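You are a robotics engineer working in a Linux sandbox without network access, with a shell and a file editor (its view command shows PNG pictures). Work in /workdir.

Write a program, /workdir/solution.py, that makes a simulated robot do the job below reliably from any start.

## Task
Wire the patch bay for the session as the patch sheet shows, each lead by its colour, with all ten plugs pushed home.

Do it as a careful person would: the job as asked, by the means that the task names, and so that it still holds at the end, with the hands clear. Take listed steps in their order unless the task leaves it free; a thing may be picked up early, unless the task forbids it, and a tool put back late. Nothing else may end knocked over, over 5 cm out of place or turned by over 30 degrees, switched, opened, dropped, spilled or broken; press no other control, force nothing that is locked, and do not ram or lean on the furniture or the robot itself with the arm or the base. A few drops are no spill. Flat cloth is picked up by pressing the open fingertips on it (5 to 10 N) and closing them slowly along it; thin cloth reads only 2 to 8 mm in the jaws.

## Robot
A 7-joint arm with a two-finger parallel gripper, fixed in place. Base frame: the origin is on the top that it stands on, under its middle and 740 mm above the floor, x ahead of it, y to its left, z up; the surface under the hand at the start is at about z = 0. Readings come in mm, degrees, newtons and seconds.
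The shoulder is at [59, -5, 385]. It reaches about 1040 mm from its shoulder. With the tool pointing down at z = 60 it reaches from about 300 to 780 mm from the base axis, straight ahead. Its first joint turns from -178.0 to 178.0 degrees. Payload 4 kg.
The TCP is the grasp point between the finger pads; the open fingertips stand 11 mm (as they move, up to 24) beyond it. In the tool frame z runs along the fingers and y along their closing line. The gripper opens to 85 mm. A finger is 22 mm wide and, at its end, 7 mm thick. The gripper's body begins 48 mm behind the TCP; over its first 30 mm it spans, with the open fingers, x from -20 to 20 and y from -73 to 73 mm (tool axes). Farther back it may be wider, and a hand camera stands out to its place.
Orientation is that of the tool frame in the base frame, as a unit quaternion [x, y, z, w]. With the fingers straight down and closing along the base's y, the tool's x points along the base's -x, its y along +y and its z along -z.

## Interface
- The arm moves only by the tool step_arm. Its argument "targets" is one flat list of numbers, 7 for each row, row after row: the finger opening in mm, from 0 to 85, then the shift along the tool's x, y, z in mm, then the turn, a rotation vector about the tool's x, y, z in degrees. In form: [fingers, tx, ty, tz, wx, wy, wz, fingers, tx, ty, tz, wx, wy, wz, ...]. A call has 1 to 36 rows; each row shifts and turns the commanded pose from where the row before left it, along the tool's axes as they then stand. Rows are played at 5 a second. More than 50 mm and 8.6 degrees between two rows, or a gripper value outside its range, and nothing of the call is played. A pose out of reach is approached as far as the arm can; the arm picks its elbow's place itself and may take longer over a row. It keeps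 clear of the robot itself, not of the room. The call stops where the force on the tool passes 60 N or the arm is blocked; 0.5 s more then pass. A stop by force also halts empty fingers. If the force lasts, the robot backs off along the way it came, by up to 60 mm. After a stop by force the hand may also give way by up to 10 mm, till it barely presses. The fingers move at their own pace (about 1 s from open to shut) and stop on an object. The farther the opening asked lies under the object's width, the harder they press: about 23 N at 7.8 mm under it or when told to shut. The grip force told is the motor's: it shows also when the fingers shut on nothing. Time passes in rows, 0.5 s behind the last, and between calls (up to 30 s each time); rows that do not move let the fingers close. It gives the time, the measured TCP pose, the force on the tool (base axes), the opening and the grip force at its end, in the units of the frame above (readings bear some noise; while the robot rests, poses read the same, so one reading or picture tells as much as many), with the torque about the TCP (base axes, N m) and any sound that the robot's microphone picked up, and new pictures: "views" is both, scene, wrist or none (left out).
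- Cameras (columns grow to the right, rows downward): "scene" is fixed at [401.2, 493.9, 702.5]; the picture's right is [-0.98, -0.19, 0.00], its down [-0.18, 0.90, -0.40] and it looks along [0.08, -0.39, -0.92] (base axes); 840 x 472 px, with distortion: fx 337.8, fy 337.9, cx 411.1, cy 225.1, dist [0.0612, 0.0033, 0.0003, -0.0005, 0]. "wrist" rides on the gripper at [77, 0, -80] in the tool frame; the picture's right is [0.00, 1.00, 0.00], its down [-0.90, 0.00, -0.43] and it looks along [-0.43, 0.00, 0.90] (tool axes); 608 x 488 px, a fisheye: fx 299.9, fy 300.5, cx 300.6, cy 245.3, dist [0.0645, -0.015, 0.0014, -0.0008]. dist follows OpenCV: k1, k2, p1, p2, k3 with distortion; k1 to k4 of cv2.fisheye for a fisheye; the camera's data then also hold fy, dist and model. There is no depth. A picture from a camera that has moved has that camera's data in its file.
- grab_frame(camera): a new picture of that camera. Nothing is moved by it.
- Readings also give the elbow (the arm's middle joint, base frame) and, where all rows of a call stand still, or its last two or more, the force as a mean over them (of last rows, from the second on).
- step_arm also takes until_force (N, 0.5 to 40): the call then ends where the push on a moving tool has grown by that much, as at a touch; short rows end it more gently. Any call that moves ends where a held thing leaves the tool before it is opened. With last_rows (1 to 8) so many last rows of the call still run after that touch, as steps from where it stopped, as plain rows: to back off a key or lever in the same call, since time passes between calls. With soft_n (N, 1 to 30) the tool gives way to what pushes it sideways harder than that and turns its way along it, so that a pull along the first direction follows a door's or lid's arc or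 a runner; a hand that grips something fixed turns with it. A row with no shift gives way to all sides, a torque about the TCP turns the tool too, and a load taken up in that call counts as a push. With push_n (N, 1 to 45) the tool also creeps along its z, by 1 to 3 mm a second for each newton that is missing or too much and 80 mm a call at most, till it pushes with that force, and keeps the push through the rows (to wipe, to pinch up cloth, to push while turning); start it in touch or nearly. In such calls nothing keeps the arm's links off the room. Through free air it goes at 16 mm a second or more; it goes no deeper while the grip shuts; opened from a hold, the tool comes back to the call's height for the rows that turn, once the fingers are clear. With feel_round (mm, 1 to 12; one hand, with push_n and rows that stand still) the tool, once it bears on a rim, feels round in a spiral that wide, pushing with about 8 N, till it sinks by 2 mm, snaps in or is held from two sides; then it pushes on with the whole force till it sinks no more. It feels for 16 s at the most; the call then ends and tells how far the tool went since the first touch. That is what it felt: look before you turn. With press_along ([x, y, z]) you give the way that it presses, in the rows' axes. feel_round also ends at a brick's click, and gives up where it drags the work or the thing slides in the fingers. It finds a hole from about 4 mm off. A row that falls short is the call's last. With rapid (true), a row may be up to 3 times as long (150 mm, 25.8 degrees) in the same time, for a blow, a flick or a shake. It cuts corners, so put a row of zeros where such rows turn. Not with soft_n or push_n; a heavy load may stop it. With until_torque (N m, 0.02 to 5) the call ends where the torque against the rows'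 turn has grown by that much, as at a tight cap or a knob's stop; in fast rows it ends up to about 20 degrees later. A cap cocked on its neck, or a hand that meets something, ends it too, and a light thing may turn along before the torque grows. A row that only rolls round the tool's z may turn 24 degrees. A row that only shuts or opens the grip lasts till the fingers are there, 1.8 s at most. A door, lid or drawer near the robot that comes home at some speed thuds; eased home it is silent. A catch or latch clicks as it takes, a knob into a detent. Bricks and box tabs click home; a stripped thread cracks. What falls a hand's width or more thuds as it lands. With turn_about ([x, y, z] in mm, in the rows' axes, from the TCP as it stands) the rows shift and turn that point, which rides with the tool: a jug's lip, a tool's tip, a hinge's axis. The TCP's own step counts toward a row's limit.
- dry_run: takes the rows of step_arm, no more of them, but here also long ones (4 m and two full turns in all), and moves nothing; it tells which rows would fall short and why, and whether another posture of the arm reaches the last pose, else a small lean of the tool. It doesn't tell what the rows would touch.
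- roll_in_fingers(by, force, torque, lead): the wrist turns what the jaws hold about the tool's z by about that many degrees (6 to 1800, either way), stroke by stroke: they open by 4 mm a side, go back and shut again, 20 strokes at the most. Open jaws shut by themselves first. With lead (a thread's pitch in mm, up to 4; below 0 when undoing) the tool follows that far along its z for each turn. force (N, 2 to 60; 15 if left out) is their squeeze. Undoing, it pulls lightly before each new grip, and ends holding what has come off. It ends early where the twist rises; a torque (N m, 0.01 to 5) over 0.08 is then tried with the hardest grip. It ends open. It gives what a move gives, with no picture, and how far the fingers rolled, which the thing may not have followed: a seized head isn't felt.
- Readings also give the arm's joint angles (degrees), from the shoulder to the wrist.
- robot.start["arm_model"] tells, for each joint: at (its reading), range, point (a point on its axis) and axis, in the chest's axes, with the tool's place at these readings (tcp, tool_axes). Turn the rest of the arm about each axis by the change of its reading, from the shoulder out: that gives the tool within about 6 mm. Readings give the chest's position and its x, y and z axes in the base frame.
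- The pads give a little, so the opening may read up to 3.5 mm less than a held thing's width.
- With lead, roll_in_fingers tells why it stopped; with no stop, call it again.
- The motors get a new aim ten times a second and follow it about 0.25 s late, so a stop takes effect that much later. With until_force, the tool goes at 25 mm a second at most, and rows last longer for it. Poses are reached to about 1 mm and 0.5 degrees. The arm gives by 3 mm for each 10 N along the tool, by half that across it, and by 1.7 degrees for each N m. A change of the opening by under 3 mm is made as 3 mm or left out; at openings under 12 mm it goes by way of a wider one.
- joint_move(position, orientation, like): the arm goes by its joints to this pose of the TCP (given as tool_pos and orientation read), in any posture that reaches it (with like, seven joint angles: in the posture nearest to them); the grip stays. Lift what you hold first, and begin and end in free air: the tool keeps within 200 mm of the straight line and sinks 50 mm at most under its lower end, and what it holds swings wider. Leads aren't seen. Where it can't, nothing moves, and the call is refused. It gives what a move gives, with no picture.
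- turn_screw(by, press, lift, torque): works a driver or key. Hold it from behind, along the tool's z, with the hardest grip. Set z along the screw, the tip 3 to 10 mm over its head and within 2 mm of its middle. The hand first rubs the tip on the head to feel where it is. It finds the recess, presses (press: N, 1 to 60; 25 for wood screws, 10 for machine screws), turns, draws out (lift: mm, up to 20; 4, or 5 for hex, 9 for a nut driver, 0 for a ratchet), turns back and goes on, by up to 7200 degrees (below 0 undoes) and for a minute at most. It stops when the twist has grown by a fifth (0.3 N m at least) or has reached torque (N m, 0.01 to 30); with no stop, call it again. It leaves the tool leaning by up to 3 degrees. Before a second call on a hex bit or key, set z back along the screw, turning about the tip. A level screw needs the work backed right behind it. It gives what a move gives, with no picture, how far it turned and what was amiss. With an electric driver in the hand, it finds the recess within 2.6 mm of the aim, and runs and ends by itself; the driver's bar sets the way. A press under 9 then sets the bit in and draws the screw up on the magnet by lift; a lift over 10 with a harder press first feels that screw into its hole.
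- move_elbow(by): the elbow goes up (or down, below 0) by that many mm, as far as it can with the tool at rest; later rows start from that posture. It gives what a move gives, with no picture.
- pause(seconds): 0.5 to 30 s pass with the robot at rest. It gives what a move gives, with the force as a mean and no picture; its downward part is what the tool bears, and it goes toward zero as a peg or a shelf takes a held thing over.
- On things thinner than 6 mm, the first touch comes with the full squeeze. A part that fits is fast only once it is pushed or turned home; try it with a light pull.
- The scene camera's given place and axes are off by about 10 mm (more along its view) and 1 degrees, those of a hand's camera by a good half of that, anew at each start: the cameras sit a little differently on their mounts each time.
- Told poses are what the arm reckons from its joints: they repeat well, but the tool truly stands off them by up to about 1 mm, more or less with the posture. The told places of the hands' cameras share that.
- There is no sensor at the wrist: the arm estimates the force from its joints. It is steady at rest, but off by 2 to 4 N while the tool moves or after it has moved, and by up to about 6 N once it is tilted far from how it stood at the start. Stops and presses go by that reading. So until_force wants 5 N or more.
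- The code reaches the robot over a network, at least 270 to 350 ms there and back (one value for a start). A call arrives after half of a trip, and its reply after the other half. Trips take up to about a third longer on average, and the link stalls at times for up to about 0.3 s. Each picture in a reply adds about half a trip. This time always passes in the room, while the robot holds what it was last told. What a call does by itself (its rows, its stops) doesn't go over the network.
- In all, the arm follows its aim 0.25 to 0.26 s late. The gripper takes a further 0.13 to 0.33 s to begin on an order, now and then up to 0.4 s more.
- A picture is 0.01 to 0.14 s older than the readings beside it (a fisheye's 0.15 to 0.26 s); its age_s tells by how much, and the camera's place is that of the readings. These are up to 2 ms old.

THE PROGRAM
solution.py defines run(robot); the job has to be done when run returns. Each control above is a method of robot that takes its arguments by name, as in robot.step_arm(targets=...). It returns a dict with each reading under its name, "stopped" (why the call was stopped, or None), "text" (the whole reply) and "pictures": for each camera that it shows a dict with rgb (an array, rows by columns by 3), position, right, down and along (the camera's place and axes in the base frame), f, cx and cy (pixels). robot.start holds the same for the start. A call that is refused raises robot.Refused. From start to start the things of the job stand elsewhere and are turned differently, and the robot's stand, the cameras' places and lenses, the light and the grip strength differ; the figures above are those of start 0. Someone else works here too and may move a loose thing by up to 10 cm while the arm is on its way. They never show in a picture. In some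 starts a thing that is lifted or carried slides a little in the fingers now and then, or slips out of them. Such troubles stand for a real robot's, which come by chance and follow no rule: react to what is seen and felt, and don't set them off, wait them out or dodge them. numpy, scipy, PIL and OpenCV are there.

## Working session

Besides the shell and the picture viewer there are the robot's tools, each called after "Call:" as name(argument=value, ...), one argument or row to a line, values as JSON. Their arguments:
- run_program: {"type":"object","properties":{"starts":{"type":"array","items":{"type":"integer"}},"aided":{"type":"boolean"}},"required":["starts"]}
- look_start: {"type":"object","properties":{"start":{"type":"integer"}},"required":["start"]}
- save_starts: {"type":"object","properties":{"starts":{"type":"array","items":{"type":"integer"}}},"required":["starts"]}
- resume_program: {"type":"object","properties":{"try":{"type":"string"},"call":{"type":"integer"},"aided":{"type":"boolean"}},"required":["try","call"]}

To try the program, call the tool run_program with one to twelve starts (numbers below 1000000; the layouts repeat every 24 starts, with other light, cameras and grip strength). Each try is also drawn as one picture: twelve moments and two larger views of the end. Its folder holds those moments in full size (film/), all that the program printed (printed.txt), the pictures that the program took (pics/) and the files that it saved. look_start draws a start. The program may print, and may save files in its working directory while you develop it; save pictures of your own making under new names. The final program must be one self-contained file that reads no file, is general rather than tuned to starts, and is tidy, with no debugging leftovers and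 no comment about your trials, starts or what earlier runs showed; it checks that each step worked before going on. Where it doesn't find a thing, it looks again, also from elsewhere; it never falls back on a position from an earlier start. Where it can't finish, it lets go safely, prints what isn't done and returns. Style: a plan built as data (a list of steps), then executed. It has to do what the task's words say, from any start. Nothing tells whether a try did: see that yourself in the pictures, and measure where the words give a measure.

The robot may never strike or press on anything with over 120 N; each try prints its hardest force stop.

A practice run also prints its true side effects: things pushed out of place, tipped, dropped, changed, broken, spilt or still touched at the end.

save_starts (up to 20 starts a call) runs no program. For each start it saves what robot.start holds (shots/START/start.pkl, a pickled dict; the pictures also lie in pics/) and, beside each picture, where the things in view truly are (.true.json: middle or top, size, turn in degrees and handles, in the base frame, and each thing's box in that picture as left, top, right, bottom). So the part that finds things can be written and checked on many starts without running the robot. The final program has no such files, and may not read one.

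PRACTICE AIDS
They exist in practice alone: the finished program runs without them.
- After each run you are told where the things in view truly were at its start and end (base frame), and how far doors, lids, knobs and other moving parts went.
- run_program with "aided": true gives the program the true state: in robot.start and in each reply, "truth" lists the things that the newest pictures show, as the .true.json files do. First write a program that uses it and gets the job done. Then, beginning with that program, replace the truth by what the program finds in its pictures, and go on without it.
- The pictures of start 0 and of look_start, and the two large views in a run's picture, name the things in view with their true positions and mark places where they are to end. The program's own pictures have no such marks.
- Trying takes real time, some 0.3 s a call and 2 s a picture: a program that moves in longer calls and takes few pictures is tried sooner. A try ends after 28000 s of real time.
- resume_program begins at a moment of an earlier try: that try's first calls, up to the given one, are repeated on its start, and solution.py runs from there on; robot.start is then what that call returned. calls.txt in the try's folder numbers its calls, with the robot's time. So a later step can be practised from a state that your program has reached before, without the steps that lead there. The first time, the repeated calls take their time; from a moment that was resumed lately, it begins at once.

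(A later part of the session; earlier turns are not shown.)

```bash
cd /workdir && cat src/c_sheet.py src/d_plug.py src/e_arm.py
```

```text
# ---------------------------------------------------------------- reading the sheet

def read_sheet(shot, bay):
    """The sheet's pose and the two sockets of each colour, or None."""
    step = 2.5
    paper = cv2.medianBlur(shot.rgb.astype(np.uint8), 45)
    tint = np.log((blur(shot.rgb, 1) + 10) / (paper + np.float32(10)))
    marked = blur(np.minimum(norm(tint), 1.0) * shot.clear_view(), 2.5)
    middle = bay.then((270, 0, 0))
    grid = plane(middle, span(380, step), span(560, step))
    layers = {z: shot.sample(grid + z * Z, marked) for z in {d[2] for d in SHEET_DOTS.values()}}
    dots = np.array(list(SHEET_DOTS.values()))
    guesses = []
    for yaw in span(40, 1.25):
        shifts = np.round(dots @ attitude(yaw).T / step).astype(int)
        score = np.mean([np.roll(layers[dot[2]], (-dy, -dx), (0, 1))
                         for dot, (dx, dy, _) in zip(dots, shifts)], 0)
        guesses += [(score[r, c], flat_pose(*grid[r, c, :2], bay.yaw + yaw))
                    for r, c in peaks(score, 0.5, 3)[:5]]
    names, tints = list(DOT_TINTS), np.array(list(DOT_TINTS.values()))
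    for _, sheet in sorted(guesses, key=lambda g: -g[0]):
        miss = norm(shot.sample(sheet.out(dots), tint)[:, None] - tints)
        wiring = {colour: [s for s, k in zip(SHEET_DOTS, miss.argmin(1)) if names[k] == colour]
                  for colour in COLOURS}
        if (miss.min(1).max() < 0.6 and all(len(pair) == 2 for pair in wiring.values())
                and shot.sample(sheet.out(dots), shot.clear_view()).min() > 0.5):
            return sheet, wiring
    return None


# ---------------------------------------------------------------- finding plugs

def paints(shot, seen):
    """For each colour, and for black and grey, how much each pixel looks like it."""
    rgb = np.log(blur(shot.rgb, 0.7) + 10)
    usual = np.median(shot.rgb[seen > 0], 0)
    table = cv2.medianBlur(np.where(seen[..., None] > 0, shot.rgb, usual).astype(np.uint8), 81)
    tint = rgb - np.log(table + np.float32(10))
    cast = np.log(usual[::2] + 10) - np.log(usual[1] + 10)
    hue = rgb[..., ::2] - rgb[..., 1:2] - 0.6 * np.clip(cast, -0.25, 0.25)
    maps = {colour: ramp(hue @ pure / np.dot(pure, pure), 0.3, 0.65)
            * ramp(unit(hue) @ unit(np.array(pure)), 0.75, 0.88) for colour, pure in HUES.items()}
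    plain = ramp(norm(hue), 0.5, 0.3)
    maps["white"] = plain * ramp(tint[..., 1:].mean(-1), 0.06, 0.24)
    maps["black"] = plain * ramp(tint.max(-1), -0.2, -0.6)
    maps["grey"] = plain * ramp(abs(tint[..., 0]), 0.08, 0.35)
    return {name: image * seen for name, image in maps.items()}


def plug_template():
    """Points on a plug, with weights for its colour, black and grey there."""
    parts = [((-17.5, 17.5), (0.8, 5.5), 2, (0.55, 0, 0)),    # barrel
             ((-17, 17), (9, 12), 0, (-0.35, 0, 0)),          # beside it
             ((-29, -22), (0.5, 2), 3, (-0.2, 0.22, 0)),      # boot
             ((-27, -21), (5, 8), 0, (-0.1, -0.08, 0)),
             ((-43, -33), (0.3, 1.3), 0, (0.18, -0.1, 0)),    # cable
             ((-43, -33), (5, 8), 0, (-0.12, 0, 0)),
             ((21.5, 27), (3, 6), 4, (-0.2, 0, 0)),           # before the barrel
             ((27, 47), (0.5, 2), 0, (-0.1, 0, 0.12)),        # pin
             ((27, 47), (6, 8), 0, (0, 0, -0.08))]
    points, weights = [], []
    for xs, ys, z, weight in parts:
        ys = np.linspace(*ys, 3)
        patch = plane(BASE.at_height(z), np.linspace(*xs, int(np.ptp(xs) / 2.5) + 2), np.r_[-ys, ys])
        points += list(patch.reshape(-1, 3))
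        weights += [np.array(weight) / patch[..., 0].size] * patch[..., 0].size
    return np.array(points), np.array(weights, np.float32)


class TableView:
    """What a picture of the hand's camera shows lying on the table."""
    POINTS, WEIGHTS = plug_template()

    def __init__(self, shot, boxes):
        self.shot = shot
        self.seen = shot.clear_view(boxes)
        self.paint = paints(shot, self.seen)
        self.leads = ramp(np.max([self.paint[colour] for colour in COLOURS], 0), 0.4, 0.8)
        self.layers = {colour: blur(np.dstack([self.paint[n] for n in (colour, "black", "grey")]), 0.8)
                       for colour in COLOURS}

    def best_pose(self, colour, near, shifts, sways, yaws):
        """The likeliest pose of a plug near a given one, after its score."""
        poses = [near.then(R=attitude(yaw)) for yaw in yaws]
        moves = plane(BASE, shifts, sways).reshape(-1, 1, 3)
        points = np.array([pose.out(self.POINTS + moves) for pose in poses])
        score = (self.shot.sample(points, self.layers[colour]) * self.WEIGHTS).sum((2, 3))
        i, k = np.unravel_index(score.argmax(), score.shape)
        return float(score[i, k]), poses[i].then(moves[k, 0])

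    def plugs(self, colour, least=0.6):
        """The poses of the plugs of a colour, the clearest first."""
        eye = self.shot.camera.p
        reach = span(min(1.9 * eye[2], 520), 2)
        grid = plane(flat_pose(*eye[:2], 0, BARREL_RADIUS), reach, reach)
        paint = self.shot.sample(grid, self.paint[colour])
        found = []
        for r, c in peaks(blur(paint, 2.5) - 0.8 * blur(paint, 7), 0.27, 5)[:30]:
            score, pose = self.best_pose(colour, Pose(grid[r, c], np.eye(3)), span(15, 3), [0],
                                         range(0, 360, 5))
            if score > 0.6 * least:
                _, pose = self.best_pose(colour, pose, span(3, 1), span(2, 1), span(6, 1.5))
                found.append(self.best_pose(colour, pose, span(1, 0.5), span(1, 0.5), span(1.5, 0.75)))
        plugs = []
        for score, pose in sorted(found, key=lambda f: -f[0]):
            body = pose.out(np.outer((BOOT_END + 6, -10, 0, 10), X))
            if score > least and all(plug_box(p).distance(body).min() > 0 for p in plugs):
                plugs.append(pose)
        return plugs

    def cable(self, colour, plug, step=6.0):
        """Poses along a plug's cable, from its boot on, each facing the plug."""
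        at, poses = plug.then(BOOT_END * X).at_height(CABLE_RADIUS), []
        ridge, bends = blur(self.paint[colour], 1.5), span(36, 3)
        for _ in range(26):
            ways = [at.then(R=attitude(bend)) for bend in bends]
            ahead = np.array([way.out(np.outer(range(3, 19, 2), -X)) for way in ways])
            score = self.shot.sample(ahead, ridge).mean(1) - 0.002 * abs(bends)
            if score.max() < 0.25:
                break
            at = ways[score.argmax()].then(-step * X)
            poses.append(at)
        return poses

    def covered(self, pose, xs, ys):
        """The share of a patch of table that leads lie on."""
        return float(self.shot.sample(plane(pose.at_height(4), xs, ys), self.leads).mean())

    def overlaps(self, lying):
        """Pairs of colours of which the first lies on the second and so cuts it in pieces."""
        masks, pieces = {}, {}
        for colour in COLOURS:
            mask = (self.paint[colour] > 0.3).astype(np.uint8)
            for plug in lying.get(colour, []):
                ends = self.shot.project(plug.out(np.outer((BOOT_END - 4, PIN_END), X)))
                cv2.line(mask, *map(tuple, ends.astype(int).tolist()), 1, 4)
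            _, labels, stats, _ = cv2.connectedComponentsWithStats(mask)
            pieces[colour] = labels * (stats[:, cv2.CC_STAT_AREA] > 40)[labels]
            masks[colour] = cv2.dilate(np.uint8(pieces[colour] > 0), np.ones((7, 7), np.uint8)) > 0
        touched = {(a, b): np.count_nonzero(np.unique(pieces[b][masks[a]]))
                   for a, b in itertools.permutations(COLOURS, 2)}
        return {(a, b) for a, b in touched if touched[a, b] > touched[b, a]}


def slipped(held, slide, pivot):
    """A plug's pose in the hand after it slid along itself and tipped up about the pads."""
    middle = held.into(np.zeros(3)) * X
    return held.then(middle, attitude(0, pivot)).then(slide * X - middle)


def measure_slip(shot, colour, held):
    """How a held plug has slid and pivoted, from three of its rims; None if they don't show."""
    angles = np.radians(np.linspace(-55, 55, 12))
    rims = np.array([np.c_[np.full(12, x), r * np.sin(angles), r * np.cos(angles)] for x, r in
                     ((BOOT_END, CABLE_RADIUS), (-BARREL_END, 4.5), (BARREL_END, BARREL_RADIUS))])
    rgb = np.log(blur(shot.rgb, 0.7) + 10)
    if colour in HUES:
        pure = np.array(HUES[colour])
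        paint = ramp((rgb[..., ::2] - rgb[..., 1:2]) @ pure / (pure @ pure), 0.2, 1.0)
    else:
        paint = np.log(blur(shot.rgb.min(-1), 0.7) + 60) * 1.5
    slope = np.gradient(blur(paint, 1), axis=0)

    def best(slides, pivots):
        slips = list(itertools.product(slides, pivots))
        points = shot.hand.out([slipped(held, *slip).out(rims) for slip in slips])
        score = np.sqrt(np.maximum(shot.sample(points, slope).mean(2) * (-1, 1, -1), 0))
        k = score.sum(1).argmax()
        return np.array(slips[k]), score[k].min()

    slip, _ = best(span(9, 0.5), span(20, 1))
    slip, score = best(slip[0] + span(0.6, 0.1), slip[1] + span(1.2, 0.2))
    measure_slip.score = score
    return slip if score > 0.2 else None


# ---------------------------------------------------------------- the arm

def wrist_of(hand):
    """From the shoulder to the wrist."""
    return hand.p + HAND_LENGTH * hand.R[:, 2] - SHOULDER


def in_reach(hand, spare=0.0):
    """Whether the arm, with its elbow up, can take the hand there."""
    wrist = wrist_of(hand)
    far = norm(wrist)
    if not WRIST_REACH[0] + spare <= far <= WRIST_REACH[1] - spare:
        return False
    along = (UPPER_ARM ** 2 + far ** 2 - FOREARM ** 2) / (2 * far)
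    across = unit(Z - wrist * wrist[2] / far ** 2)
    elbow = along * unit(wrist) + np.sqrt(UPPER_ARM ** 2 - along ** 2) * across
    return unit(elbow - wrist) @ hand.R[:, 2] > np.cos(np.radians(110))


def leant_into_reach(hand):
    """The pose itself, or with the hand leant as little as brings it into reach."""
    wrist = wrist_of(hand)
    axis = unit(np.cross(Z, wrist)) * (1 if norm(wrist) < np.mean(WRIST_REACH) else -1)
    for angle in np.arange(0, 60, 0.5):
        leant = Pose(hand.p, turn(axis * angle) @ hand.R)
        if in_reach(leant):
            return leant
    return hand


def winding(hand):
    """About where the last joint stands for this pose; it can't pass 180 degrees."""
    yaw = bearing(lean(hand.R[:, 2]).T @ hand.R[:, 0])
    return wrap(yaw - bearing(wrist_of(hand)) + 180)


def sweep(start, end, step, wound=None):
    """Poses along a straight line, turning the way that the last joint allows."""
    first, last = winding(start), winding(end)
    if wound is not None:
        first = wound + wrap(first - wound)
    spin = last - first + wrap(bearing(wrist_of(end)) - bearing(wrist_of(start)))
    yaw = bearing(lean(start.R[:, 2]).T @ start.R[:, 0])
    tilt = np.degrees(norm(end.R[:, 2] - start.R[:, 2]))
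    count = int(max(norm(end.p - start.p) / step, np.hypot(spin, tilt) / 7.5)) + 1
    between = [Pose(start.p + t * (end.p - start.p),
                    lean(unit(start.R[:, 2] + t * (end.R[:, 2] - start.R[:, 2])))
                    @ attitude(yaw + t * spin)) for t in np.arange(1, count) / count]
    return [leant_into_reach(pose) for pose in between] + [end]


def clearance(hands, boxes, opening=OPEN):
    """The least gap between the hand, at any of these poses, and the boxes."""
    centres, radii = hand_balls(opening)
    points = np.array([hand.out(centres) for hand in hands])
    return min(float((box.distance(points) - radii).min()) for box in boxes)


class Arm:
    """Moves the hand through poses, and keeps the newest readings."""

    def __init__(self, robot):
        self.robot = robot
        self.mount = np.zeros(6)
        self.opening = float(np.clip(robot.start["width"], 0, 85))
        self.sounds = ""
        self.read(robot.start)
        self.aim = self.hand

    def read(self, reply):
        tool = Rotation.from_quat(reply["orientation"]).as_matrix()
        self.hand = Pose(reply["tool_pos"] + GRIP_BEYOND_TCP * tool[:, 2], tool @ TOOL_IN_HAND)
        self.force = np.array(reply.get("mean force", reply["wrist_force"]), float)
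        self.width = reply["width"]
        self.joints = reply["joint angles"]
        self.sounds += " " + str(reply.get("heard", ""))
        self.picture = reply["pictures"].get("wrist")

    def rows_to(self, poses):
        rows, at = [], self.aim
        for pose in poses:
            shift, spin = pose.p - at.p, turn_of(at.R.T @ pose.R)
            parts = int(max(norm(shift) / 49, norm(spin) / 8.4)) + 1
            for k in range(parts):
                axes = at.R @ turn(spin * k / parts) @ TOOL_IN_HAND
                rows.append([self.opening, *(shift @ axes / parts), *(TOOL_IN_HAND @ spin / parts)])
            at = pose
        return rows

    def move(self, poses=(), opening=None, look=False, touching=False, guard=None):
        """Go through the poses, one to a row, and come to rest. False if it was stopped."""
        if opening is not None:
            self.opening = opening
        rows = self.rows_to(poses) + [[self.opening] + [0] * 6] * 2
        self.aim = poses[-1] if len(poses) else self.aim
        options = {"until_force": guard} if guard else {}
        for first in range(0, len(rows), 36):
            reply = self.robot.step_arm(
                targets=[float(v) for row in rows[first:first + 36] for v in row],
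                views="wrist" if look and first + 36 >= len(rows) else "none", **options)
            self.read(reply)
            if reply["stopped"]:
                self.aim = self.hand
                return False
        if touching:
            return True
        # In free air the hand rests where the robot aims, which keeps our reckoning true.
        shift, spin = self.hand.p - self.aim.p, turn_of(self.hand.R @ self.aim.R.T)
        trust = 1.0 if norm(shift) > 1.6 or norm(spin) > 0.8 else 0.25
        self.aim = Pose(self.aim.p + trust * shift, turn(trust * spin) @ self.aim.R)
        return norm(shift) < 12 and norm(spin) < 4

    def grip(self):
        self.opening = SHUT
        self.read(self.robot.step_arm(targets=[SHUT, 0, 0, 0, 0, 0, 0] * 2, views="wrist"))

    def route(self, stops, step=45.0):
        """Poses from the present aim through the stops."""
        wound = self.joints[6] + self.joints[4] * np.cos(np.radians(self.joints[5]))
        poses = sweep(self.aim, stops[0], step, wound)
        for start, end in zip(stops, stops[1:]):
            poses += sweep(start, end, step)
        return poses

    def line(self, end, step):
        """Poses along a short straight line."""
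        count = int(norm(end.p - self.aim.p) / step) + 1
        spin = turn_of(end.R @ self.aim.R.T)
        return [Pose(self.aim.p + t * (end.p - self.aim.p), turn(t * spin) @ self.aim.R)
                for t in np.arange(1, count + 1) / count]

    def shot(self):
        """What the hand's camera sees now."""
        picture = self.picture or self.robot.grab_frame(camera="wrist")["pictures"]["wrist"]
        self.picture = None
        return Shot(picture, self.mount, self.hand, self.width)

    def scene_shot(self):
        return Shot(self.robot.grab_frame(camera="scene")["pictures"]["scene"])
```

```bash
cd /workdir && cat src/f_grasp.py src/g_job.py src/x_log.py src/x4.py; cat lg.py ld.py sl.py cl.py mk.sh ed.py
```

```text
# ---------------------------------------------------------------- grasps

Spot = namedtuple("Spot", "along width cost")
BARREL = Spot(-5.0, 14.0, 0)
SPOTS = (BARREL, Spot(10.0, 14.0, 90), Spot(37.0, 6.4, 110), Spot(-43.0, 5.0, 130))
Grasp = namedtuple("Grasp", "hand plug spot opening cost")    # plug: in the hand's frame
HOVER = 105.0
LEANS = sorted((abs(skew) + (pitch if pitch > 0 else -3 * pitch) + 1.5 * abs(roll), skew, pitch, roll)
               for skew in (0, -15, 15) for pitch in range(-30, 41, 5) for roll in range(-39, 40, 3))


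def over_table(hand, width):
    """The pose moved along the fingers till their tips just clear the table."""
    tips = hand.out(corners((-11, -width / 2 - 7, -7), (11, width / 2 + 7, -7)))
    return hand.then((0, 0, (0.3 - tips[:, 2].min()) / hand.R[2, 2]))


def grasp_at(plug, spot, opening, boxes):
    """The most upright grasp of a lying plug that is in reach and clear of the boxes."""
    for cost, skew, pitch, roll in LEANS:
        aligned = plug.then((spot.along, 0, 0), attitude(skew, 0, roll))
        hand = over_table(aligned.then(R=attitude(0, pitch)), spot.width)
        way = [hand.then((0, 0, up)) for up in (0, 15, 35, 65, HOVER)]
        if (in_reach(hand) and in_reach(way[3]) and abs(winding(hand)) < 170
                and hand.into(aligned.p)[2] > -7 and clearance(way, boxes, opening) > 4):
            held = Pose(hand.into(aligned.out((-spot.along, 0, 0))), attitude(0, -pitch))
            return Grasp(hand, held, spot, opening, cost + spot.cost)
    return None


def best_grasp(plug, boxes, view=None):
    """The best grasp of a plug; with a view, one whose fingers land beside other leads."""
    best = None
    for spot in SPOTS:
        for play, cost in ((12, 0), (6, 10)):
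            opening = max(spot.width + play, 13)
            cost += 600 * view.clutter(plug, spot, opening) if view else 0
            if best is None or cost + spot.cost < best.cost:
                grasp = grasp_at(plug, spot, opening, boxes)
                if grasp and (best is None or grasp.cost + cost < best.cost):
                    best = grasp._replace(cost=grasp.cost + cost)
    return best


def holding(plug, held, roll=0.0):
    """The pose of the hand that puts a held plug at a pose."""
    return plug.then(R=attitude(roll=roll)).then(*held.inverse())


# ---------------------------------------------------------------- the job

class Job:
    def __init__(self, robot):
        self.arm = Arm(robot)
        self.bay = self.sheet = self.wiring = None
        self.seated = {}     # socket: colour
        self.lying = {}      # colour: poses of the loose plugs seen last
        self.held = None     # pose of the plug in the hand

    # ---- getting about

    def free_sockets(self):
        return [s for s in SOCKETS if s not in self.seated]

    def obstacles(self):
        boxes = list(ROBOT_BOXES)
        if self.bay is not None:
            boxes += [bay_box(self.bay)] + [plug_box(seat(self.bay, s), 1) for s in self.seated]
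            boxes += ([Box(self.bay, (200, -350, 0), (500, 350, 270))] if self.sheet is None
                      else sheet_boxes(self.sheet))
        return boxes

    def travel(self, goal, look=True):
        """Take the empty hand up, across and down to a pose, as low as is clear."""
        arm, boxes = self.arm, self.obstacles()
        goal = leant_into_reach(goal)
        wanted = min(12.0, clearance([arm.aim], boxes) - 1, max(clearance([goal], boxes) - 1, 2))
        for height in (TRAVEL_HEIGHT, 160, 220, 300, 350):
            stops = [leant_into_reach(pose.at_height(height)) for pose in (arm.aim, goal)
                     if pose.p[2] < height]
            if clearance(arm.route(stops + [goal], 12.0), boxes) >= wanted:
                return arm.move(arm.route(stops + [goal]), OPEN, look)
        return False

    def bay_view(self, x, y, z, yaw=0, pitch=0, roll=0):
        return self.bay.then((x, y, z), attitude(yaw, pitch, roll))

    # ---- the bay and the sheet

    def find_bay(self):
        arm = self.arm
        guesses = bay_guesses(arm.shot())[:1] + bay_guesses(arm.scene_shot())[:1]
        self.bay = max(guesses, key=lambda g: g[0])[1]
        self.travel(self.bay_view(20, -20, 320))
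        score, self.bay = bay_guesses(arm.shot())[0]
        self.calibrate()

    def calibrate(self):
        arm, sightings = self.arm, []
        for view in ((-80, 0, 170, 0, 25), (-100, 70, 130, -50, 15), (-60, -14, 112, 0, 0),
                     (-100, -100, 130, 50, 15)):
            self.travel(self.bay_view(*view))
            shot = arm.shot()
            rings = find_rings(shot, self.bay)
            named = (near_rings(rings, self.bay, self.free_sockets(), 20) if sightings
                     else name_rings(rings, self.bay, self.free_sockets()))
            if named:
                sightings.append(sighting(shot, named))
            self.bay, arm.mount, misfit = fit_bay(sightings, self.bay, arm.mount)

    def read_sheet(self):
        for view in ((170, 0, 340, 0, 35), (170, 130, 340, 10, 35), (170, -130, 340, -10, 35),
                     (260, 0, 380, 0, 35), (80, 0, 380, 0, 45)):
            reading = self.travel(self.bay_view(*view)) and read_sheet(self.arm.shot(), self.bay)
            if reading:
                self.sheet, self.wiring = reading
                return
            dbg("sheet not read", view)
        raise Trouble("the patch sheet could not be read")

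    # ---- picking a plug up

    def look_at_table(self, colour):
        view = TableView(self.arm.shot(), self.obstacles())
        return view, [plug.pose for plug in view.plugs(colour)]

    def survey(self):
        """Note where the leads lie, on both sides of the bay."""
        for y in (240, -320):
            if self.travel(self.bay_view(20, y, 260)):
                view = TableView(self.arm.shot(), self.obstacles())
                for colour in COLOURS:
                    plugs = [plug.pose for plug in view.plugs(colour)[:2]]
                    if len(plugs) > len(self.lying.get(colour, [])):
                        self.lying[colour] = plugs

    def lookouts(self, colour):
        """Poses to look for a plug from, the likeliest first."""
        places = [self.bay.into(plug.p) for plug in self.lying.get(colour, [])[:1]]
        mates = [SOCKETS[s] - 130 * X for s, c in self.seated.items() if c == colour]
        places = [(p + m) / 2 for p in places for m in mates] + places + mates
        views = [(p[0] + 40, p[1], 240) for p in places]
        views += [(x, y, 290, yaw) for x, yaw in ((-60, 0), (90, 0), (-130, 50), (-130, -50))
                  for y in (-340, 0, 300)]
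        return [self.bay_view(*view) for view in views]

    def sightings_of(self, colour):
        """Lists of this colour's loose plugs: as remembered, then from each lookout."""
        if colour not in self.seated.values():
            yield self.lying.get(colour, []), None
        for lookout in self.lookouts(colour):
            if self.travel(lookout):
                view, plugs = self.look_at_table(colour)
                yield plugs, view

    def choose(self, plugs, view):
        """The best grasp on any of the plugs."""
        grasps = [best_grasp(plug, self.obstacles(), view) for plug in plugs[:2]]
        dbg("choose", [(self.bay.into(p.p)[:2].round(), round(wrap(p.yaw - self.bay.yaw)), g and (round(g.cost), g.spot.along, g.opening)) for p, g in zip(plugs, grasps)])
        return min(filter(None, grasps), default=None,
                   key=lambda g: g.cost + 0.1 * abs(self.bay.into(g.hand.p)[1]))

    def aim_at_plug(self, colour):
        """Bring the hand over a loose plug of this colour, and give the grasp."""
        for plugs, view in self.sightings_of(colour):
            grasp = self.choose(plugs, view)
            for _ in range(3):
                if not grasp or not self.travel(grasp.hand.then((0, 0, HOVER))):
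                    break
                view, plugs = self.look_at_table(colour)
                self.lying[colour] = plugs or self.lying.get(colour, [])
                planned, grasp = grasp, self.choose(plugs, view)
                if (grasp and norm(grasp.hand.p - planned.hand.p) < 25
                        and norm(turn_of(grasp.hand.R.T @ planned.hand.R)) < 25):
                    return grasp
        raise Trouble(f"no loose {colour} plug was found within reach")

    def pick_up(self, colour):
        arm = self.arm
        grasp = self.aim_at_plug(colour)
        near = grasp.hand.then((0, 0, 20))
        if not arm.move(arm.route([leant_into_reach(grasp.hand.then((0, 0, 80))), near], 30), grasp.opening):
            raise Trouble("the way to the plug is blocked")
        landed = arm.move(arm.line(over_table(grasp.hand, grasp.opening), 5), guard=9)
        miss = grasp.hand.into(arm.hand.p)
        if landed and miss[2] > 1:
            arm.move(opening=grasp.spot.width + 3)
            arm.move([grasp.hand], touching=True)
        arm.grip()
        self.held = Pose(arm.hand.into(grasp.hand.out(grasp.plug.p)) * (1, 0, 1), grasp.plug.R)
        dbg("grip", landed, miss.round(1), arm.width, self.held.p.round(1), turn_of(grasp.hand.R @ attitude(grasp.hand.yaw).T).round(), arm.force, tag="grip")
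        if not -2 < arm.width - grasp.spot.width < (1.2 if grasp.spot is BARREL else 6):
            raise Trouble(f"the fingers did not close on the {colour} plug")
        if not arm.move(arm.route([leant_into_reach(grasp.hand.then((0, 0, HOVER)))], 25)):
            raise Trouble("the plug could not be lifted")
        return grasp

    # ---- carrying it

    def carry(self, goal, look=True):
        """Take the held plug round the bay's corner to a pose before its face."""
        arm = self.arm
        x, y, z = self.bay.into(arm.aim.p)
        stops = [arm.aim.at_height(TRAVEL_HEIGHT)] if z < TRAVEL_HEIGHT - 5 else []
        if x > -110:
            stops.append(Pose(self.bay.out((-130, y, TRAVEL_HEIGHT)), arm.aim.R))
        moved = arm.move(arm.route([leant_into_reach(p) for p in stops + [goal]], 30), look=look)
        if not moved or arm.width < 2:
            raise Trouble("the plug was lost or caught on the way")

    def let_go(self):
        arm = self.arm
        arm.move(opening=OPEN, touching=True)
        arm.move(arm.route([leant_into_reach(arm.aim.then((0, 0, 60)))], 25))
        self.held = None

    # ---- plugging it in

    def roll_for(self, socket):
        """The least roll about the plug with which the hand clears its neighbours."""
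        home = seat(self.bay, socket)
        boxes = [plug_box(seat(self.bay, s)) for s in self.seated] + [bay_box(self.bay)]

        def gap(roll):
            return clearance([holding(home, self.held, roll + t) for t in (-TWIST, TWIST)], boxes, 19)

        roll = max(span(36, 3), key=lambda roll: min(gap(roll), 1.0) - 0.01 * abs(roll))
        return roll, gap(roll)

    def insert(self, socket):
        arm = self.arm
        roll, gap = self.roll_for(socket)
        offset = np.zeros(3)

        def hand_at(depth, push=0.0, twist=0.0):
            plug = seat(self.bay, socket, depth).then(offset + push * GIVE, turn(push * GIVE_TURN))
            return holding(plug, self.held, roll + twist)

        def tip():
            return self.bay.into(arm.hand.out(self.held.out(PIN_END * X))) - SOCKETS[socket]

        def report(what):
            dbg("   ", what, "tip", tip().round(1), "turn", turn_of(self.bay.R.T @ arm.hand.R @ self.held.R @ attitude(roll=-roll)).round(1), "F", ((arm.force - rest) @ self.bay.R).round(1), arm.sounds.split(), tag=what)

        self.carry(holding(seat(self.bay, socket, -35), self.held).at_height(TRAVEL_HEIGHT))
        bay = bay_by_strip(arm.shot(), self.bay)
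        dbg("high", bay and (self.bay.into(bay.p).round(1), round(wrap(bay.yaw - self.bay.yaw), 1)), "roll", roll, round(gap, 1), tag="high")
        if bay is None:
            raise Trouble("the bay is no longer where it was")
        self.bay = bay
        arm.move(arm.line(hand_at(-25), 15), look=True)
        ring = near_rings(find_rings(arm.shot(), self.bay), self.bay, [socket], 8)
        dbg("ring", ring and (self.bay.into(ring[socket]) - SOCKETS[socket]).round(1), tag="standoff")
        if ring:
            self.bay = self.bay.then((self.bay.into(ring[socket]) - SOCKETS[socket]) * Y)
        rest, arm.sounds = arm.force, ""
        for side, up in ((0, 0), (0, -2.5), (0, 2.5), (2.5, 0), (-2.5, 0)):
            offset = np.array([0, side, up], float)
            arm.move(arm.line(hand_at(-4), 8) + [hand_at(d, max(d, 0) / 2) for d in (-4, -2, 0, 2, 4, 6, 7)], touching=True)
            report("enter")
            if tip()[0] > 4.3:
                break
        else:
            arm.move(arm.line(hand_at(-25), 8))
            raise Trouble("the plug did not find its socket")
        offset = tip() * (0, 1, 1)
        depth = 7.0
        for goal in (30, 36, 40, 44):
            depths = np.linspace(depth, goal, 9 if depth < 10 else 5)[1:]
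            arm.move([hand_at(d, np.interp(d, (7, 18, 30, 44), (2, 6, 11, 16)), TWIST * np.sin(np.pi / 2 * (k + 1)))
                      for k, d in enumerate(depths)], touching=True)
            depth = goal
            report("push")
            if "snap" in arm.sounds or (rest - arm.force) @ self.bay.R[:, 0] > 19:
                break
        home = "snap" in arm.sounds
        arm.move(arm.line(hand_at(tip()[0]), 4), touching=True)
        report("relax")
        arm.move(opening=21, touching=True)
        arm.move(arm.line(arm.aim.then((-2, 0, 14)), 7) + [arm.aim.then((-6, 0, 40)), arm.aim.then((-10, 0, 70))])
        self.held = None
        if not home:
            raise Trouble("the plug did not go home")

    def connect(self, colour, socket):
        dbg("=====", colour, socket)
        self.pick_up(colour)
        self.insert(socket)
        self.seated[socket] = colour


import pickle, time
TAP=[]
def dbg(*a,tag=None):
    t=TAP[0]
    print('#%d %.0fs'%(t.n,t.log[-1].get('clock',0) or 0),*[str(x).replace('array','').replace('np.float64','') for x in a])
    if tag: t.log[-1]['tag']=tag; t.log[-1]['held']=None if t.job.held is None else tuple(t.job.held)
class Tap:
    def __init__(s, robot):
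        s.r=robot; s.start=robot.start; s.Refused=robot.Refused; s.log=[dict(robot.start)]; s.truth=robot.start.get('truth',[]); s.n=0; s.tag=''; s.step=None; TAP[:]=[s]
        np.set_printoptions(suppress=True,linewidth=200)
    def __getattr__(s, name):
        def f(**k):
            o=getattr(s.r,name)(**k); s.n+=1; j=s.job
            s.log.append(dict({q:s.log[-1].get(q) for q in ('tool_pos','orientation','width')},**o,call=name,args=k,step=s.step,tag=s.tag,aim=tuple(j.arm.aim),mount=j.arm.mount.copy(),bay=None if j.bay is None else tuple(j.bay),sheet=None if j.sheet is None else tuple(j.sheet),seated=dict(j.seated)))
            if 'truth' in o: s.truth=o['truth']
            if o.get('stopped'): print('   #',s.n,'STOP',o['stopped'],o.get('tool_pos'),o.get('wrist_force'),o.get('joint angles'))
            if o.get('heard') not in (None,'snap'): print('   #',s.n,'HEARD',o['heard'])
            return o
        return f
    def save(s): pickle.dump(s.log,open('log.pkl','wb'))
def run(robot):
    r=Tap(robot); j=Job(r); r.job=j
    try:
        j.find_bay(); j.read_sheet(); j.survey()
        for c,s in (('yellow',('out',3)),('yellow',('in',0)),('blue',('in',5)),('blue',('out',4)),('white',('in',4)),('white',('out',5)),('red',('out',0)),('red',('in',1)),('green',('out',1)),('green',('in',2))):
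            r.step=(c,s)
            try: j.connect(c,s)
            except Trouble as e:
                dbg('TROUBLE',e); j.let_go()
        j.travel(j.bay_view(-20,0,200)); dbg('end',tag='end')
    finally:
        r.save(); print('\n'*30); print(len(j.seated))
import glob,pickle,numpy as np,cv2
from lib import *
from ld import *
def log(run):
    return pickle.load(open(sorted(glob.glob('/workdir/runs/%s'%run))[-1]+'/log.pkl','rb'))
def handof(e):
    tool=Rotation.from_quat(e['orientation']).as_matrix()
    return Pose(e['tool_pos']+GRIP_BEYOND_TCP*tool[:,2],tool@TOOL_IN_HAND)
def shot(e,mount=None):
    return Shot(e['pictures']['wrist'],e.get('mount',np.zeros(6)) if mount is None else mount,handof(e),e['width'])
def pics(L,tag=None): return [e for e in L if 'wrist' in e.get('pictures',{}) and (tag is None or e.get('tag')==tag)]
def truebay(T):
    b=[x for x in T if x['name']=='patch bay'][0]
    return flat_pose(*b['centre'][:2],b['yaw']+90).then((-60,0,0))
def alltruth(L):
    T={}
    for e in L[::-1]:
        for x in e.get('truth',[]): T[x['name']]=x
    return list(T.values())
def trueplugs(T):
    return [(x['name'].split()[0],flat_pose(*x['centre'][:2],x['yaw']+90,x['centre'][2]).then((-9,0,0))) for x in T if x['name'].endswith('plug')]
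def recal(L):
    P=pics(L)[2:6]; bay=Pose(*P[0]['bay']); S=[]; m=np.zeros(6)
    for k,e in enumerate(P):
        sh=shot(e,m); r=find_rings(sh,bay)
        n=name_rings(r,bay,list(SOCKETS)) if k==0 else near_rings(r,bay,list(SOCKETS),20)
        if n: S.append(sighting(sh,n))
        bay,m,f=fit_bay(S,bay,m)
    return bay,m,f
import pickle,json,numpy as np,cv2
def st(i): return pickle.load(open(f'/workdir/shots/{i}/start.pkl','rb'))
def tr(i): return json.load(open(f'/workdir/shots/{i}/pics/000_scene.true.json'))['things']
def sv(n,im): cv2.imwrite('/workdir/v/'+n+'.png',im[...,::-1] if im.ndim==3 else im)
def grid(ims,c):
    h=max(i.shape[0] for i in ims);w=max(i.shape[1] for i in ims)
    r=(len(ims)+c-1)//c
    o=np.zeros((r*h,c*w,3),np.uint8)
    for k,i in enumerate(ims):
        if i.ndim==2:i=np.dstack([i]*3)
        o[k//c*h:k//c*h+i.shape[0],k%c*w:k%c*w+i.shape[1]]=i
    return o
# sl.py RUN tags|#calls scale [crop x0,y0,x1,y1]
import sys
from lg import *
ims=[]
sc=float(sys.argv[3]) if len(sys.argv)>3 else .75
for run in sys.argv[1].split(','):
  L=log(run); sel=sys.argv[2].split(',')
  for n,e in enumerate(L):
    if 'wrist' in e.get('pictures',{}) and (e.get('tag') in sel or str(n) in sel):
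        im=e['pictures']['wrist']['rgb']
        if len(sys.argv)>4: x0,y0,x1,y1=map(int,sys.argv[4].split(',')); im=im[y0:y1,x0:x1]
        im=cv2.resize(np.ascontiguousarray(im),None,fx=sc,fy=sc,interpolation=cv2.INTER_AREA if sc<1 else cv2.INTER_CUBIC); cv2.putText(im,str(n),(3,16),0,.6,(255,0,255),2); ims.append(im)
sv('a',grid(ims,max(1,min(len(ims),1850//ims[0].shape[1]))))
import sys
from lg import *
np.set_printoptions(precision=1,suppress=True,linewidth=200)
L=log(sys.argv[1]); a,b=map(int,sys.argv[2].split(':'))
for n in range(a,b+1):
    e=L[n]; h=handof(e); A=Pose(*e['aim'])
    print(n,h.p,'err',h.p-A.p,'w',e['width'],'F',e.get('mean force',e.get('wrist_force')),'j',[round(x) for x in e.get('joint angles',[])],(e.get('stopped') or '')[:40],[(P.p,round(P.yaw)) for c,P in trueplugs(e.get('truth',[])) if e['pictures'] and norm(P.p-h.p)<60])
#!/bin/bash
# mk.sh [dev file]: join the parts; a dev file is appended for practice only
cd /workdir; cat src/[a-h]_*.py > lib.py; cat lib.py $@ > solution.py; python3 -c "import solution"
def rep(f,a,b):
    p='/workdir/src/'+f; s=open(p).read(); assert s.count(a)==1,(s.count(a),a); open(p,'w').write(s.replace(a,b))
def between(f,a,b,new):
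    p='/workdir/src/'+f; s=open(p).read(); assert s.count(a)==1,(s.count(a),a); i=s.index(a); j=s.index(b,i+1) if b else len(s); open(p,'w').write(s[:i]+new+s[j:])
```

View /workdir/start0/pics/000_scene.png

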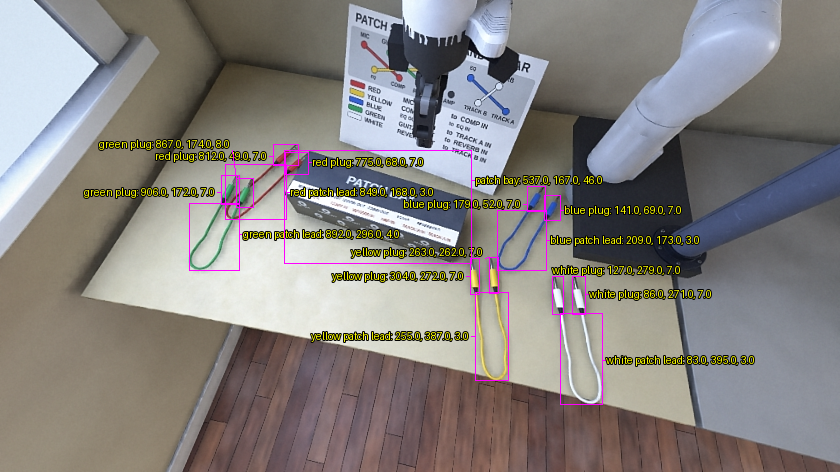

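```bash
cd /workdir && ls runs | tail -20; ls runs/013_start9; cat runs/013_start9/printed.txt | head -120
```

```text
009_start0
010_start0
011_start14
011_start20
011_start3
011_start5
012_start0
012_start1
012_start14
012_start17
012_start2
012_start21
012_start4
012_start5
012_start7
012_start9
013_start0
013_start14
013_start4
013_start9
calls.txt
film
film.png
log.pkl
pics
printed.txt
solution.py
#9 30s ===== yellow ('out', 3)
#9 30s choose [(([  -6., -271.]), 7, (0, -5.0, 26.0)), (([ -11., -229.]), 6, (0, -5.0, 26.0))]
#10 33s choose [(([  -5., -270.]), 8, (24, -5.0, 26.0)), (([ -11., -228.]), 8, (0, -5.0, 26.0))]
#13 40s grip True [-0.4  0.2  0.2] 14.1 [ 5.4  0.  -0.5] [ 0.  0. -0.] [ 0.35 -0.94  0.19]
#15 46s high (([-0.5,  0. ,  0. ]), -0.2) roll 0.0 11.5
#16 48s ring {}
#17 52s     enter tip [ 7.   0.1 -0.8] turn [ 0.1 -0.4  0.1] F [-1.8 -0.6 -1. ] []
#18 54s     push tip [20.8  0.3 -1.5] turn [ 0.4 -0.1  0.2] F [-12.2  -1.4   0.2] []
#19 56s     push tip [27.1  0.3 -1.4] turn [ 0.2 -0.3  0.1] F [-10.7  -2.2   0.9] []
#20 58s     push tip [31.6 -0.  -1. ] turn [ 0.1 -0.6 -0.1] F [-10.4  -3.2   1.2] ['snap']
#21 60s     relax tip [31.6  0.2 -1. ] turn [ 0.1 -0.1  0.1] F [-1.  -0.9 -2.2] ['snap']
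#23 64s ===== yellow ('in', 0)
#24 66s choose [(([-130., -181.]), -65, (0, -5.0, 26.0))]
#25 70s choose [(([-130., -181.]), -65, (0, -5.0, 26.0))]
#28 76s grip True [-0.1 -0.6  0.3] 13.7 [ 5.3  0.  -0.7] [ 0.  0. -0.] [-0.81 -0.65  0.67]
#30 82s high (([ 0.5, -0. ,  0. ]), 0.0) roll 0.0 4.3
#31 85s ring {}
#32 88s     enter tip [ 6.9  0.3 -0.9] turn [-0.1 -0.4 -0.1] F [-0.4 -0.8 -2.6] []
#33 91s     push tip [19.7  0.  -1.7] turn [-0.1 -0.1 -0.1] F [-12.6  -0.7  -0.8] []
#34 93s     push tip [25.8 -0.  -1.2] turn [-0.2 -0.2 -0.1] F [-12.1  -0.9  -1.2] []
#35 96s     push tip [31.2  0.1 -1.1] turn [-0.1 -0.6 -0.1] F [-10.   -2.7   1.5] ['snap']
#36 97s     relax tip [31.3  0.1 -1.3] turn [ 0.1 -0.1  0.1] F [-3.1  0.3 -1.8] ['snap']
#38 101s ===== blue ('in', 5)
#38 101s choose [(([ 126., -345.]), 25, (32, -5.0, 26.0)), (([ 144., -383.]), 25, (40, -5.0, 26.0))]
#39 105s choose [(([ 126., -345.]), 24, (32, -5.0, 26.0)), (([ 144., -383.]), 24, (77, -5.0, 26.0))]
#44 115s grip True [0.2 0.5 2.6] 13.7 [ 5.2 -0.  -5.6] [-8. 19. -0.] [ 0.75 -0.2  -0.52]
#46 121s high (([0.5, 0. , 0. ]), 0.4) roll 0.0 4.2
#47 124s ring {}
#48 127s     enter tip [ 7.1  0.1 -0.2] turn [-0.2 -0.5 -0.2] F [ 0.1  1.2 -2.6] []
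#49 130s     push tip [24.7  0.  -0.5] turn [-0.2 -0.5 -0.3] F [-8.8 -3.   1.8] []
#50 132s     push tip [29.5  0.2 -0.7] turn [-0.3 -0.5 -0.2] F [-9.1 -2.   2. ] ['snap']
#51 134s     relax tip [29.5  0.1 -0.7] turn [-0.3 -0.2 -0.2] F [ 0.8  0.9 -2.7] ['snap']
#53 138s ===== blue ('out', 4)
#54 140s choose []
#55 142s choose []
#56 146s choose [(([-154., -266.]), -59, (0, -5.0, 26.0))]
#57 149s choose [(([-154., -266.]), -59, (0, -5.0, 26.0))]
#60 155s grip True [-0.1  0.5 -0.4] 13.7 [ 5.3 -0.  -0.1] [0. 0. 0.] [-0.5  -0.28  0.19]
#62 161s high (([ 0.5, -0. ,  0. ]), 0.0) roll 0.0 11.4
#63 163s ring {}
#64 166s     enter tip [ 7.1  0.4 -0.8] turn [ 0.  -0.2  0.3] F [-1.4 -0.4 -1.4] []
#65 169s     push tip [21.3  0.2 -1.3] turn [ 0.4 -0.2 -0.2] F [-15.4  -3.2  -2. ] []
#66 171s     push tip [29.4  0.  -0.8] turn [ 0.2 -0.5 -0.2] F [-10.7  -2.5  -0.7] ['snap']
#67 173s     relax tip [29.6  0.2 -1. ] turn [0.4 0.1 0.2] F [-1.6 -0.5 -4.2] ['snap']
#69 177s ===== white ('in', 4)
#69 177s choose [(([ -43., -465.]), 33, (24, -5.0, 26.0)), (([ -65., -431.]), 30, (14, -5.0, 26.0))]
#70 180s choose [(([ -41., -465.]), 32, (25, -5.0, 26.0)), (([ -63., -429.]), 31, (15, -5.0, 26.0))]
#73 186s grip True [-1.1  0.2  0.5] 14.1 [ 5.4 -0.  -4.7] [-13.  -8.  -0.] [ 0.08  0.22 -0.69]
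#75 192s high (([0., 0., 0.]), 0.0) roll 27.0 0.8
#76 195s ring {}
#77 199s     enter tip [ 7.3 -0.1 -0.6] turn [ 0.1 -0.3 -0.1] F [-1.  -0.1 -2. ] []
#78 202s     push tip [20.6  0.5 -1.9] turn [0.2 0.1 0.4] F [-11.8  -2.3  -0.2] []
#79 204s     push tip [24.5  0.3 -2.1] turn [0.2 0.1 0.4] F [-15.7  -2.    0.2] []
#80 206s     push tip [30.2  0.5 -1.9] turn [ 0.2 -0.1  0.3] F [-11.5  -3.2   2.2] []
#81 208s     push tip [32.3  0.3 -2. ] turn [ 0.1 -0.1  0.2] F [-13.6  -3.9   3.3] ['snap']
#82 210s     relax tip [32.3 -0.  -1.9] turn [ 0.2  0.3 -0.1] F [-2.2  0.6 -2.9] ['snap']
#84 214s ===== white ('out', 5)
#85 216s choose [(([-152., -263.]), -71, (0, -5.0, 26.0))]
#86 220s choose [(([-152., -264.]), -70, (0, -5.0, 26.0))]
#89 226s grip True [ 0.5 -0.5 -0.7] 13.7 [4.6 0.  0.3] [0. 0. 0.] [-0.53 -0.24  0.52]
#91 232s high (([-0.5,  0. ,  0. ]), -0.2) roll 0.0 10.6
#92 234s ring {}
#93 238s     enter tip [ 6.5  0.2 -0.6] turn [-0.1 -0.4 -0.1] F [-0.4 -2.6 -1. ] []
#94 240s     push tip [20.6  0.3 -1.6] turn [0.2 0.1 0.2] F [-14.2  -2.8  -0.4] []
#95 242s     push tip [28.5  0.5 -1.1] turn [-0.1 -0.4  0.2] F [-12.8  -4.7   2.2] []
#96 244s     push tip [30.9  0.1 -1.4] turn [ 0.2 -0.3  0. ] F [-13.3  -4.7   1.5] ['snap']
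#97 246s     relax tip [31.   0.3 -1.5] turn [0.2 0.1 0.2] F [-0.2 -0.6 -2.8] ['snap']
#99 250s ===== red ('out', 0)
#99 250s choose [(([-79., 179.]), 4, (0, -5.0, 26.0)), (([-76., 138.]), 4, (0, -5.0, 26.0))]
#100 253s choose [(([-75., 137.]), 4, (117, -5.0, 20.0)), (([-79., 179.]), 5, (10, -5.0, 20.0))]
#101 255s choose [(([-79., 180.]), 4, (15, -5.0, 20.0)), (([-75., 138.]), 5, (130, -43.0, 17.0))]
#104 262s grip True [ 0.2 -0.7 -0.2] 13.7 [ 4.9  0.  -0.1] [ 0.  0. -0.] [-1.26 -0.91  1.41]
#106 267s high (([0., 0., 0.]), -0.2) roll 0.0 10.9
#107 269s ring {}
#108 272s     enter tip [ 7.   0.2 -0.8] turn [ 0.  -0.3 -0.1] F [-1.  -0.9  0.3] []
#109 276s     push tip [19.3 -0.1 -1.7] turn [0.3 0.2 0.1] F [-12.    0.1  -1.6] []
#110 278s     push tip [27.3  0.2 -1.3] turn [-0.1 -0.2 -0.1] F [-9.5 -1.6  0.7] []
#111 280s     push tip [30.1  0.1 -1.1] turn [ 0.2 -0.4 -0.1] F [-10.6  -0.6   0.1] ['snap']
#112 282s     relax tip [30.2  0.2 -1.2] turn [0.2 0.1 0.1] F [-1.2  1.4 -2.5] ['snap']
#114 286s ===== red ('in', 1)
#115 288s choose [(([-50., 130.]), 9, (159, -5.0, 26.0))]
#116 292s choose []
#117 295s choose [(([-50., 129.]), 8, (172, -5.0, 26.0))]
#118 299s choose []
#119 302s choose [(([-50., 131.]), 11, (181, -43.0, 13))]
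#120 307s choose []
#121 311s choose [(([-50., 123.]), 1, (177, -5.0, 26.0))]
#122 316s choose []
#123 319s choose []
#124 322s choose []
#125 328s choose []
#126 331s choose []
#127 334s choose []
#128 339s choose []
#129 342s choose []
#130 346s choose []
#131 351s choose []
#132 354s choose []
#133 358s choose []
#133 358s TROUBLE no loose red plug was found within reach
#135 361s ===== green ('out', 1)
#135 361s choose [(([147., 373.]), 1, (36, -5.0, 26.0))]
#136 364s choose [(([148., 372.]), 0, (74, -5.0, 26.0)), (([148., 331.]), 1, (34, -5.0, 26.0))]
#137 366s choose [(([148., 330.]), 0, (63, -5.0, 20.0)), (([149., 373.]), 0, (76, -5.0, 26.0))]
#142 376s grip True [ 0.3 -0.3  1. ] 14.1 [ 4.9  0.  -5. ] [ -0. -18.   0.] [-0.88 -1.28 -1.12]
#144 383s high (([-0.5,  0. ,  0. ]), 0.0) roll 0.0 11.9
#145 385s ring {}
#146 388s     enter tip [ 6.7 -0.1 -0.7] turn [ 0.1 -0.2 -0.2] F [ 0.9 -0.3 -1.6] []
#147 391s     push tip [19.5  0.2 -0.6] turn [ 0.4 -0.1  0.1] F [-10.4  -0.3  -1.1] []
#148 393s     push tip [28.  -0.1 -0.7] turn [ 0.1 -0.6 -0.2] F [-7.9  0.5  0.2] []
#149 395s     push tip [30.3  0.1 -0.9] turn [ 0.3 -0.2  0. ] F [-9.7 -1.3  0.2] ['snap']
#150 397s     relax tip [30.3  0.3 -0.9] turn [0.2 0.1 0.2] F [-0.2  1.6 -2.4] ['snap']
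#152 401s ===== green ('in', 2)
#153 403s choose []
#154 406s choose []
#155 409s choose [(([-134.,  247.]), 68, (24, -5.0, 26.0))]
#156 413s choose [(([-133.,  249.]), 68, (24, -5.0, 26.0))]
#161 422s grip True [-0.   0.3  1.1] 14.1 [ 5.2 -0.  -6.1] [ -1. -16.   1.] [-1.11 -0.2   0.42]
#163 428s high (([1.5, 0. , 0. ]), 0.2) roll -18.0 -4.3
#164 430s ring {}
```

```bash
cd /workdir && ./mk.sh && python3 sl.py 013_start0,013_start4,013_start9,013_start14 end 1.4 && cat t12.py && cat t8.py
```

```text
from lg import *
np.set_printoptions(precision=2,suppress=True,linewidth=200)
D={};H_=[]
for s in (0,4,9,14):
    L=log('013_start%d'%s); bay,m,f=recal(L)
    for n,e in enumerate(L):
        if e.get('tag') in ('grip','high','standoff') and e['width']>12:
            h=handof(e); H=Pose(*e['held']); c=e['step'][0]
            T=[x for x in e['truth'] if x['name'].endswith('plug') and norm(h.into(x['centre'])-[14,0,0])<15]
            sl=measure_slip(shot(e,m),c,H)
            if sl is None: print(s,n,c,measure_slip.score); continue
            D.setdefault((e['tag'],c),[]).append([*(sl-[h.then(*H).into(T[0]['centre'])[0]-9,T[0]['tilt']-90]),measure_slip.score])
            if e['tag']=='standoff': H_.append(find_hole(shot(e,m),bay,e['step'][1]))
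for k in sorted(D): v=np.array(D[k]); print(k,v.mean(0),v.min(0),v.max(0))
print(*H_)
for s in (0,4,9):
    L=log('013_start%d'%s); bay,m,f=recal(L); sh=shot(pics(L)[2],m)
    print([b and bay.into(b.p)[:2].round(1).tolist() for b in [bay_by_strip(sh,bay.then((10,d,0),attitude(2))) for d in (0,8,20,56,-90)]])
from lg import *
import time,sys
E=[];FP=[];t0=time.time();n=0
for s in (0,1,2,4,5,7,9,14,17,21):
    L=log('012_start%d'%s)
    t=[x for x in alltruth(L) if x['name']=='patch sheet']
    sb=sheet_boxes(flat_pose(*t[0]['centre'][:2],t[0]['yaw']+90).then((-26,0,0))) if t else []
    TP=sum([trueplugs(e.get('truth',[])) for e in L],[]); TP=list({(c,tuple(P.p.round(-1))):(c,P) for c,P in TP}.values())
    for e in pics(L,'survey')+pics(L,'hover'):
        sh=shot(e); V=TableView(sh,ROBOT_BOXES+[bay_box(Pose(*e['bay']))]+sb); n+=1
        for c in COLOURS:
            F=V.plugs(c,0.35)
            for cc,P in TP:
                if cc!=c: continue
                vis=sh.sample(P.out(V.POINTS),V.seen).min()>0.9 and norm((P.p-sh.camera.p)[:2])<1.6*sh.camera.p[2]
                m=[f for f in F if norm(f.pose.p-P.p)<14 and abs(wrap(f.pose.yaw-P.yaw))<20]
                F=[f for f in F if not any(f is x for x in m)]
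                if vis:
                    if m: E.append([m[0].score,*P.into(m[0].pose.p)[:2],wrap(m[0].pose.yaw-P.yaw),norm(P.p-sh.camera.p)])
                    if not m or m[0].score<0.65: print(s,e['tag'],c,m and round(m[0].score,2),(P.p-sh.camera.p).round())
            FP+=[(round(f.score,2),s,c,f.pose.p.round()) for f in F]
E=np.array(E); np.set_printoptions(precision=2,suppress=True)
print(len(E),np.percentile(E,[0,5,50,95,100],axis=0)); print(np.percentile(E[E[:,4]<240],[0,5,50,95,100],axis=0)); print(sorted(FP,key=lambda f:-f[0])[:8],(time.time()-t0)/n)
```

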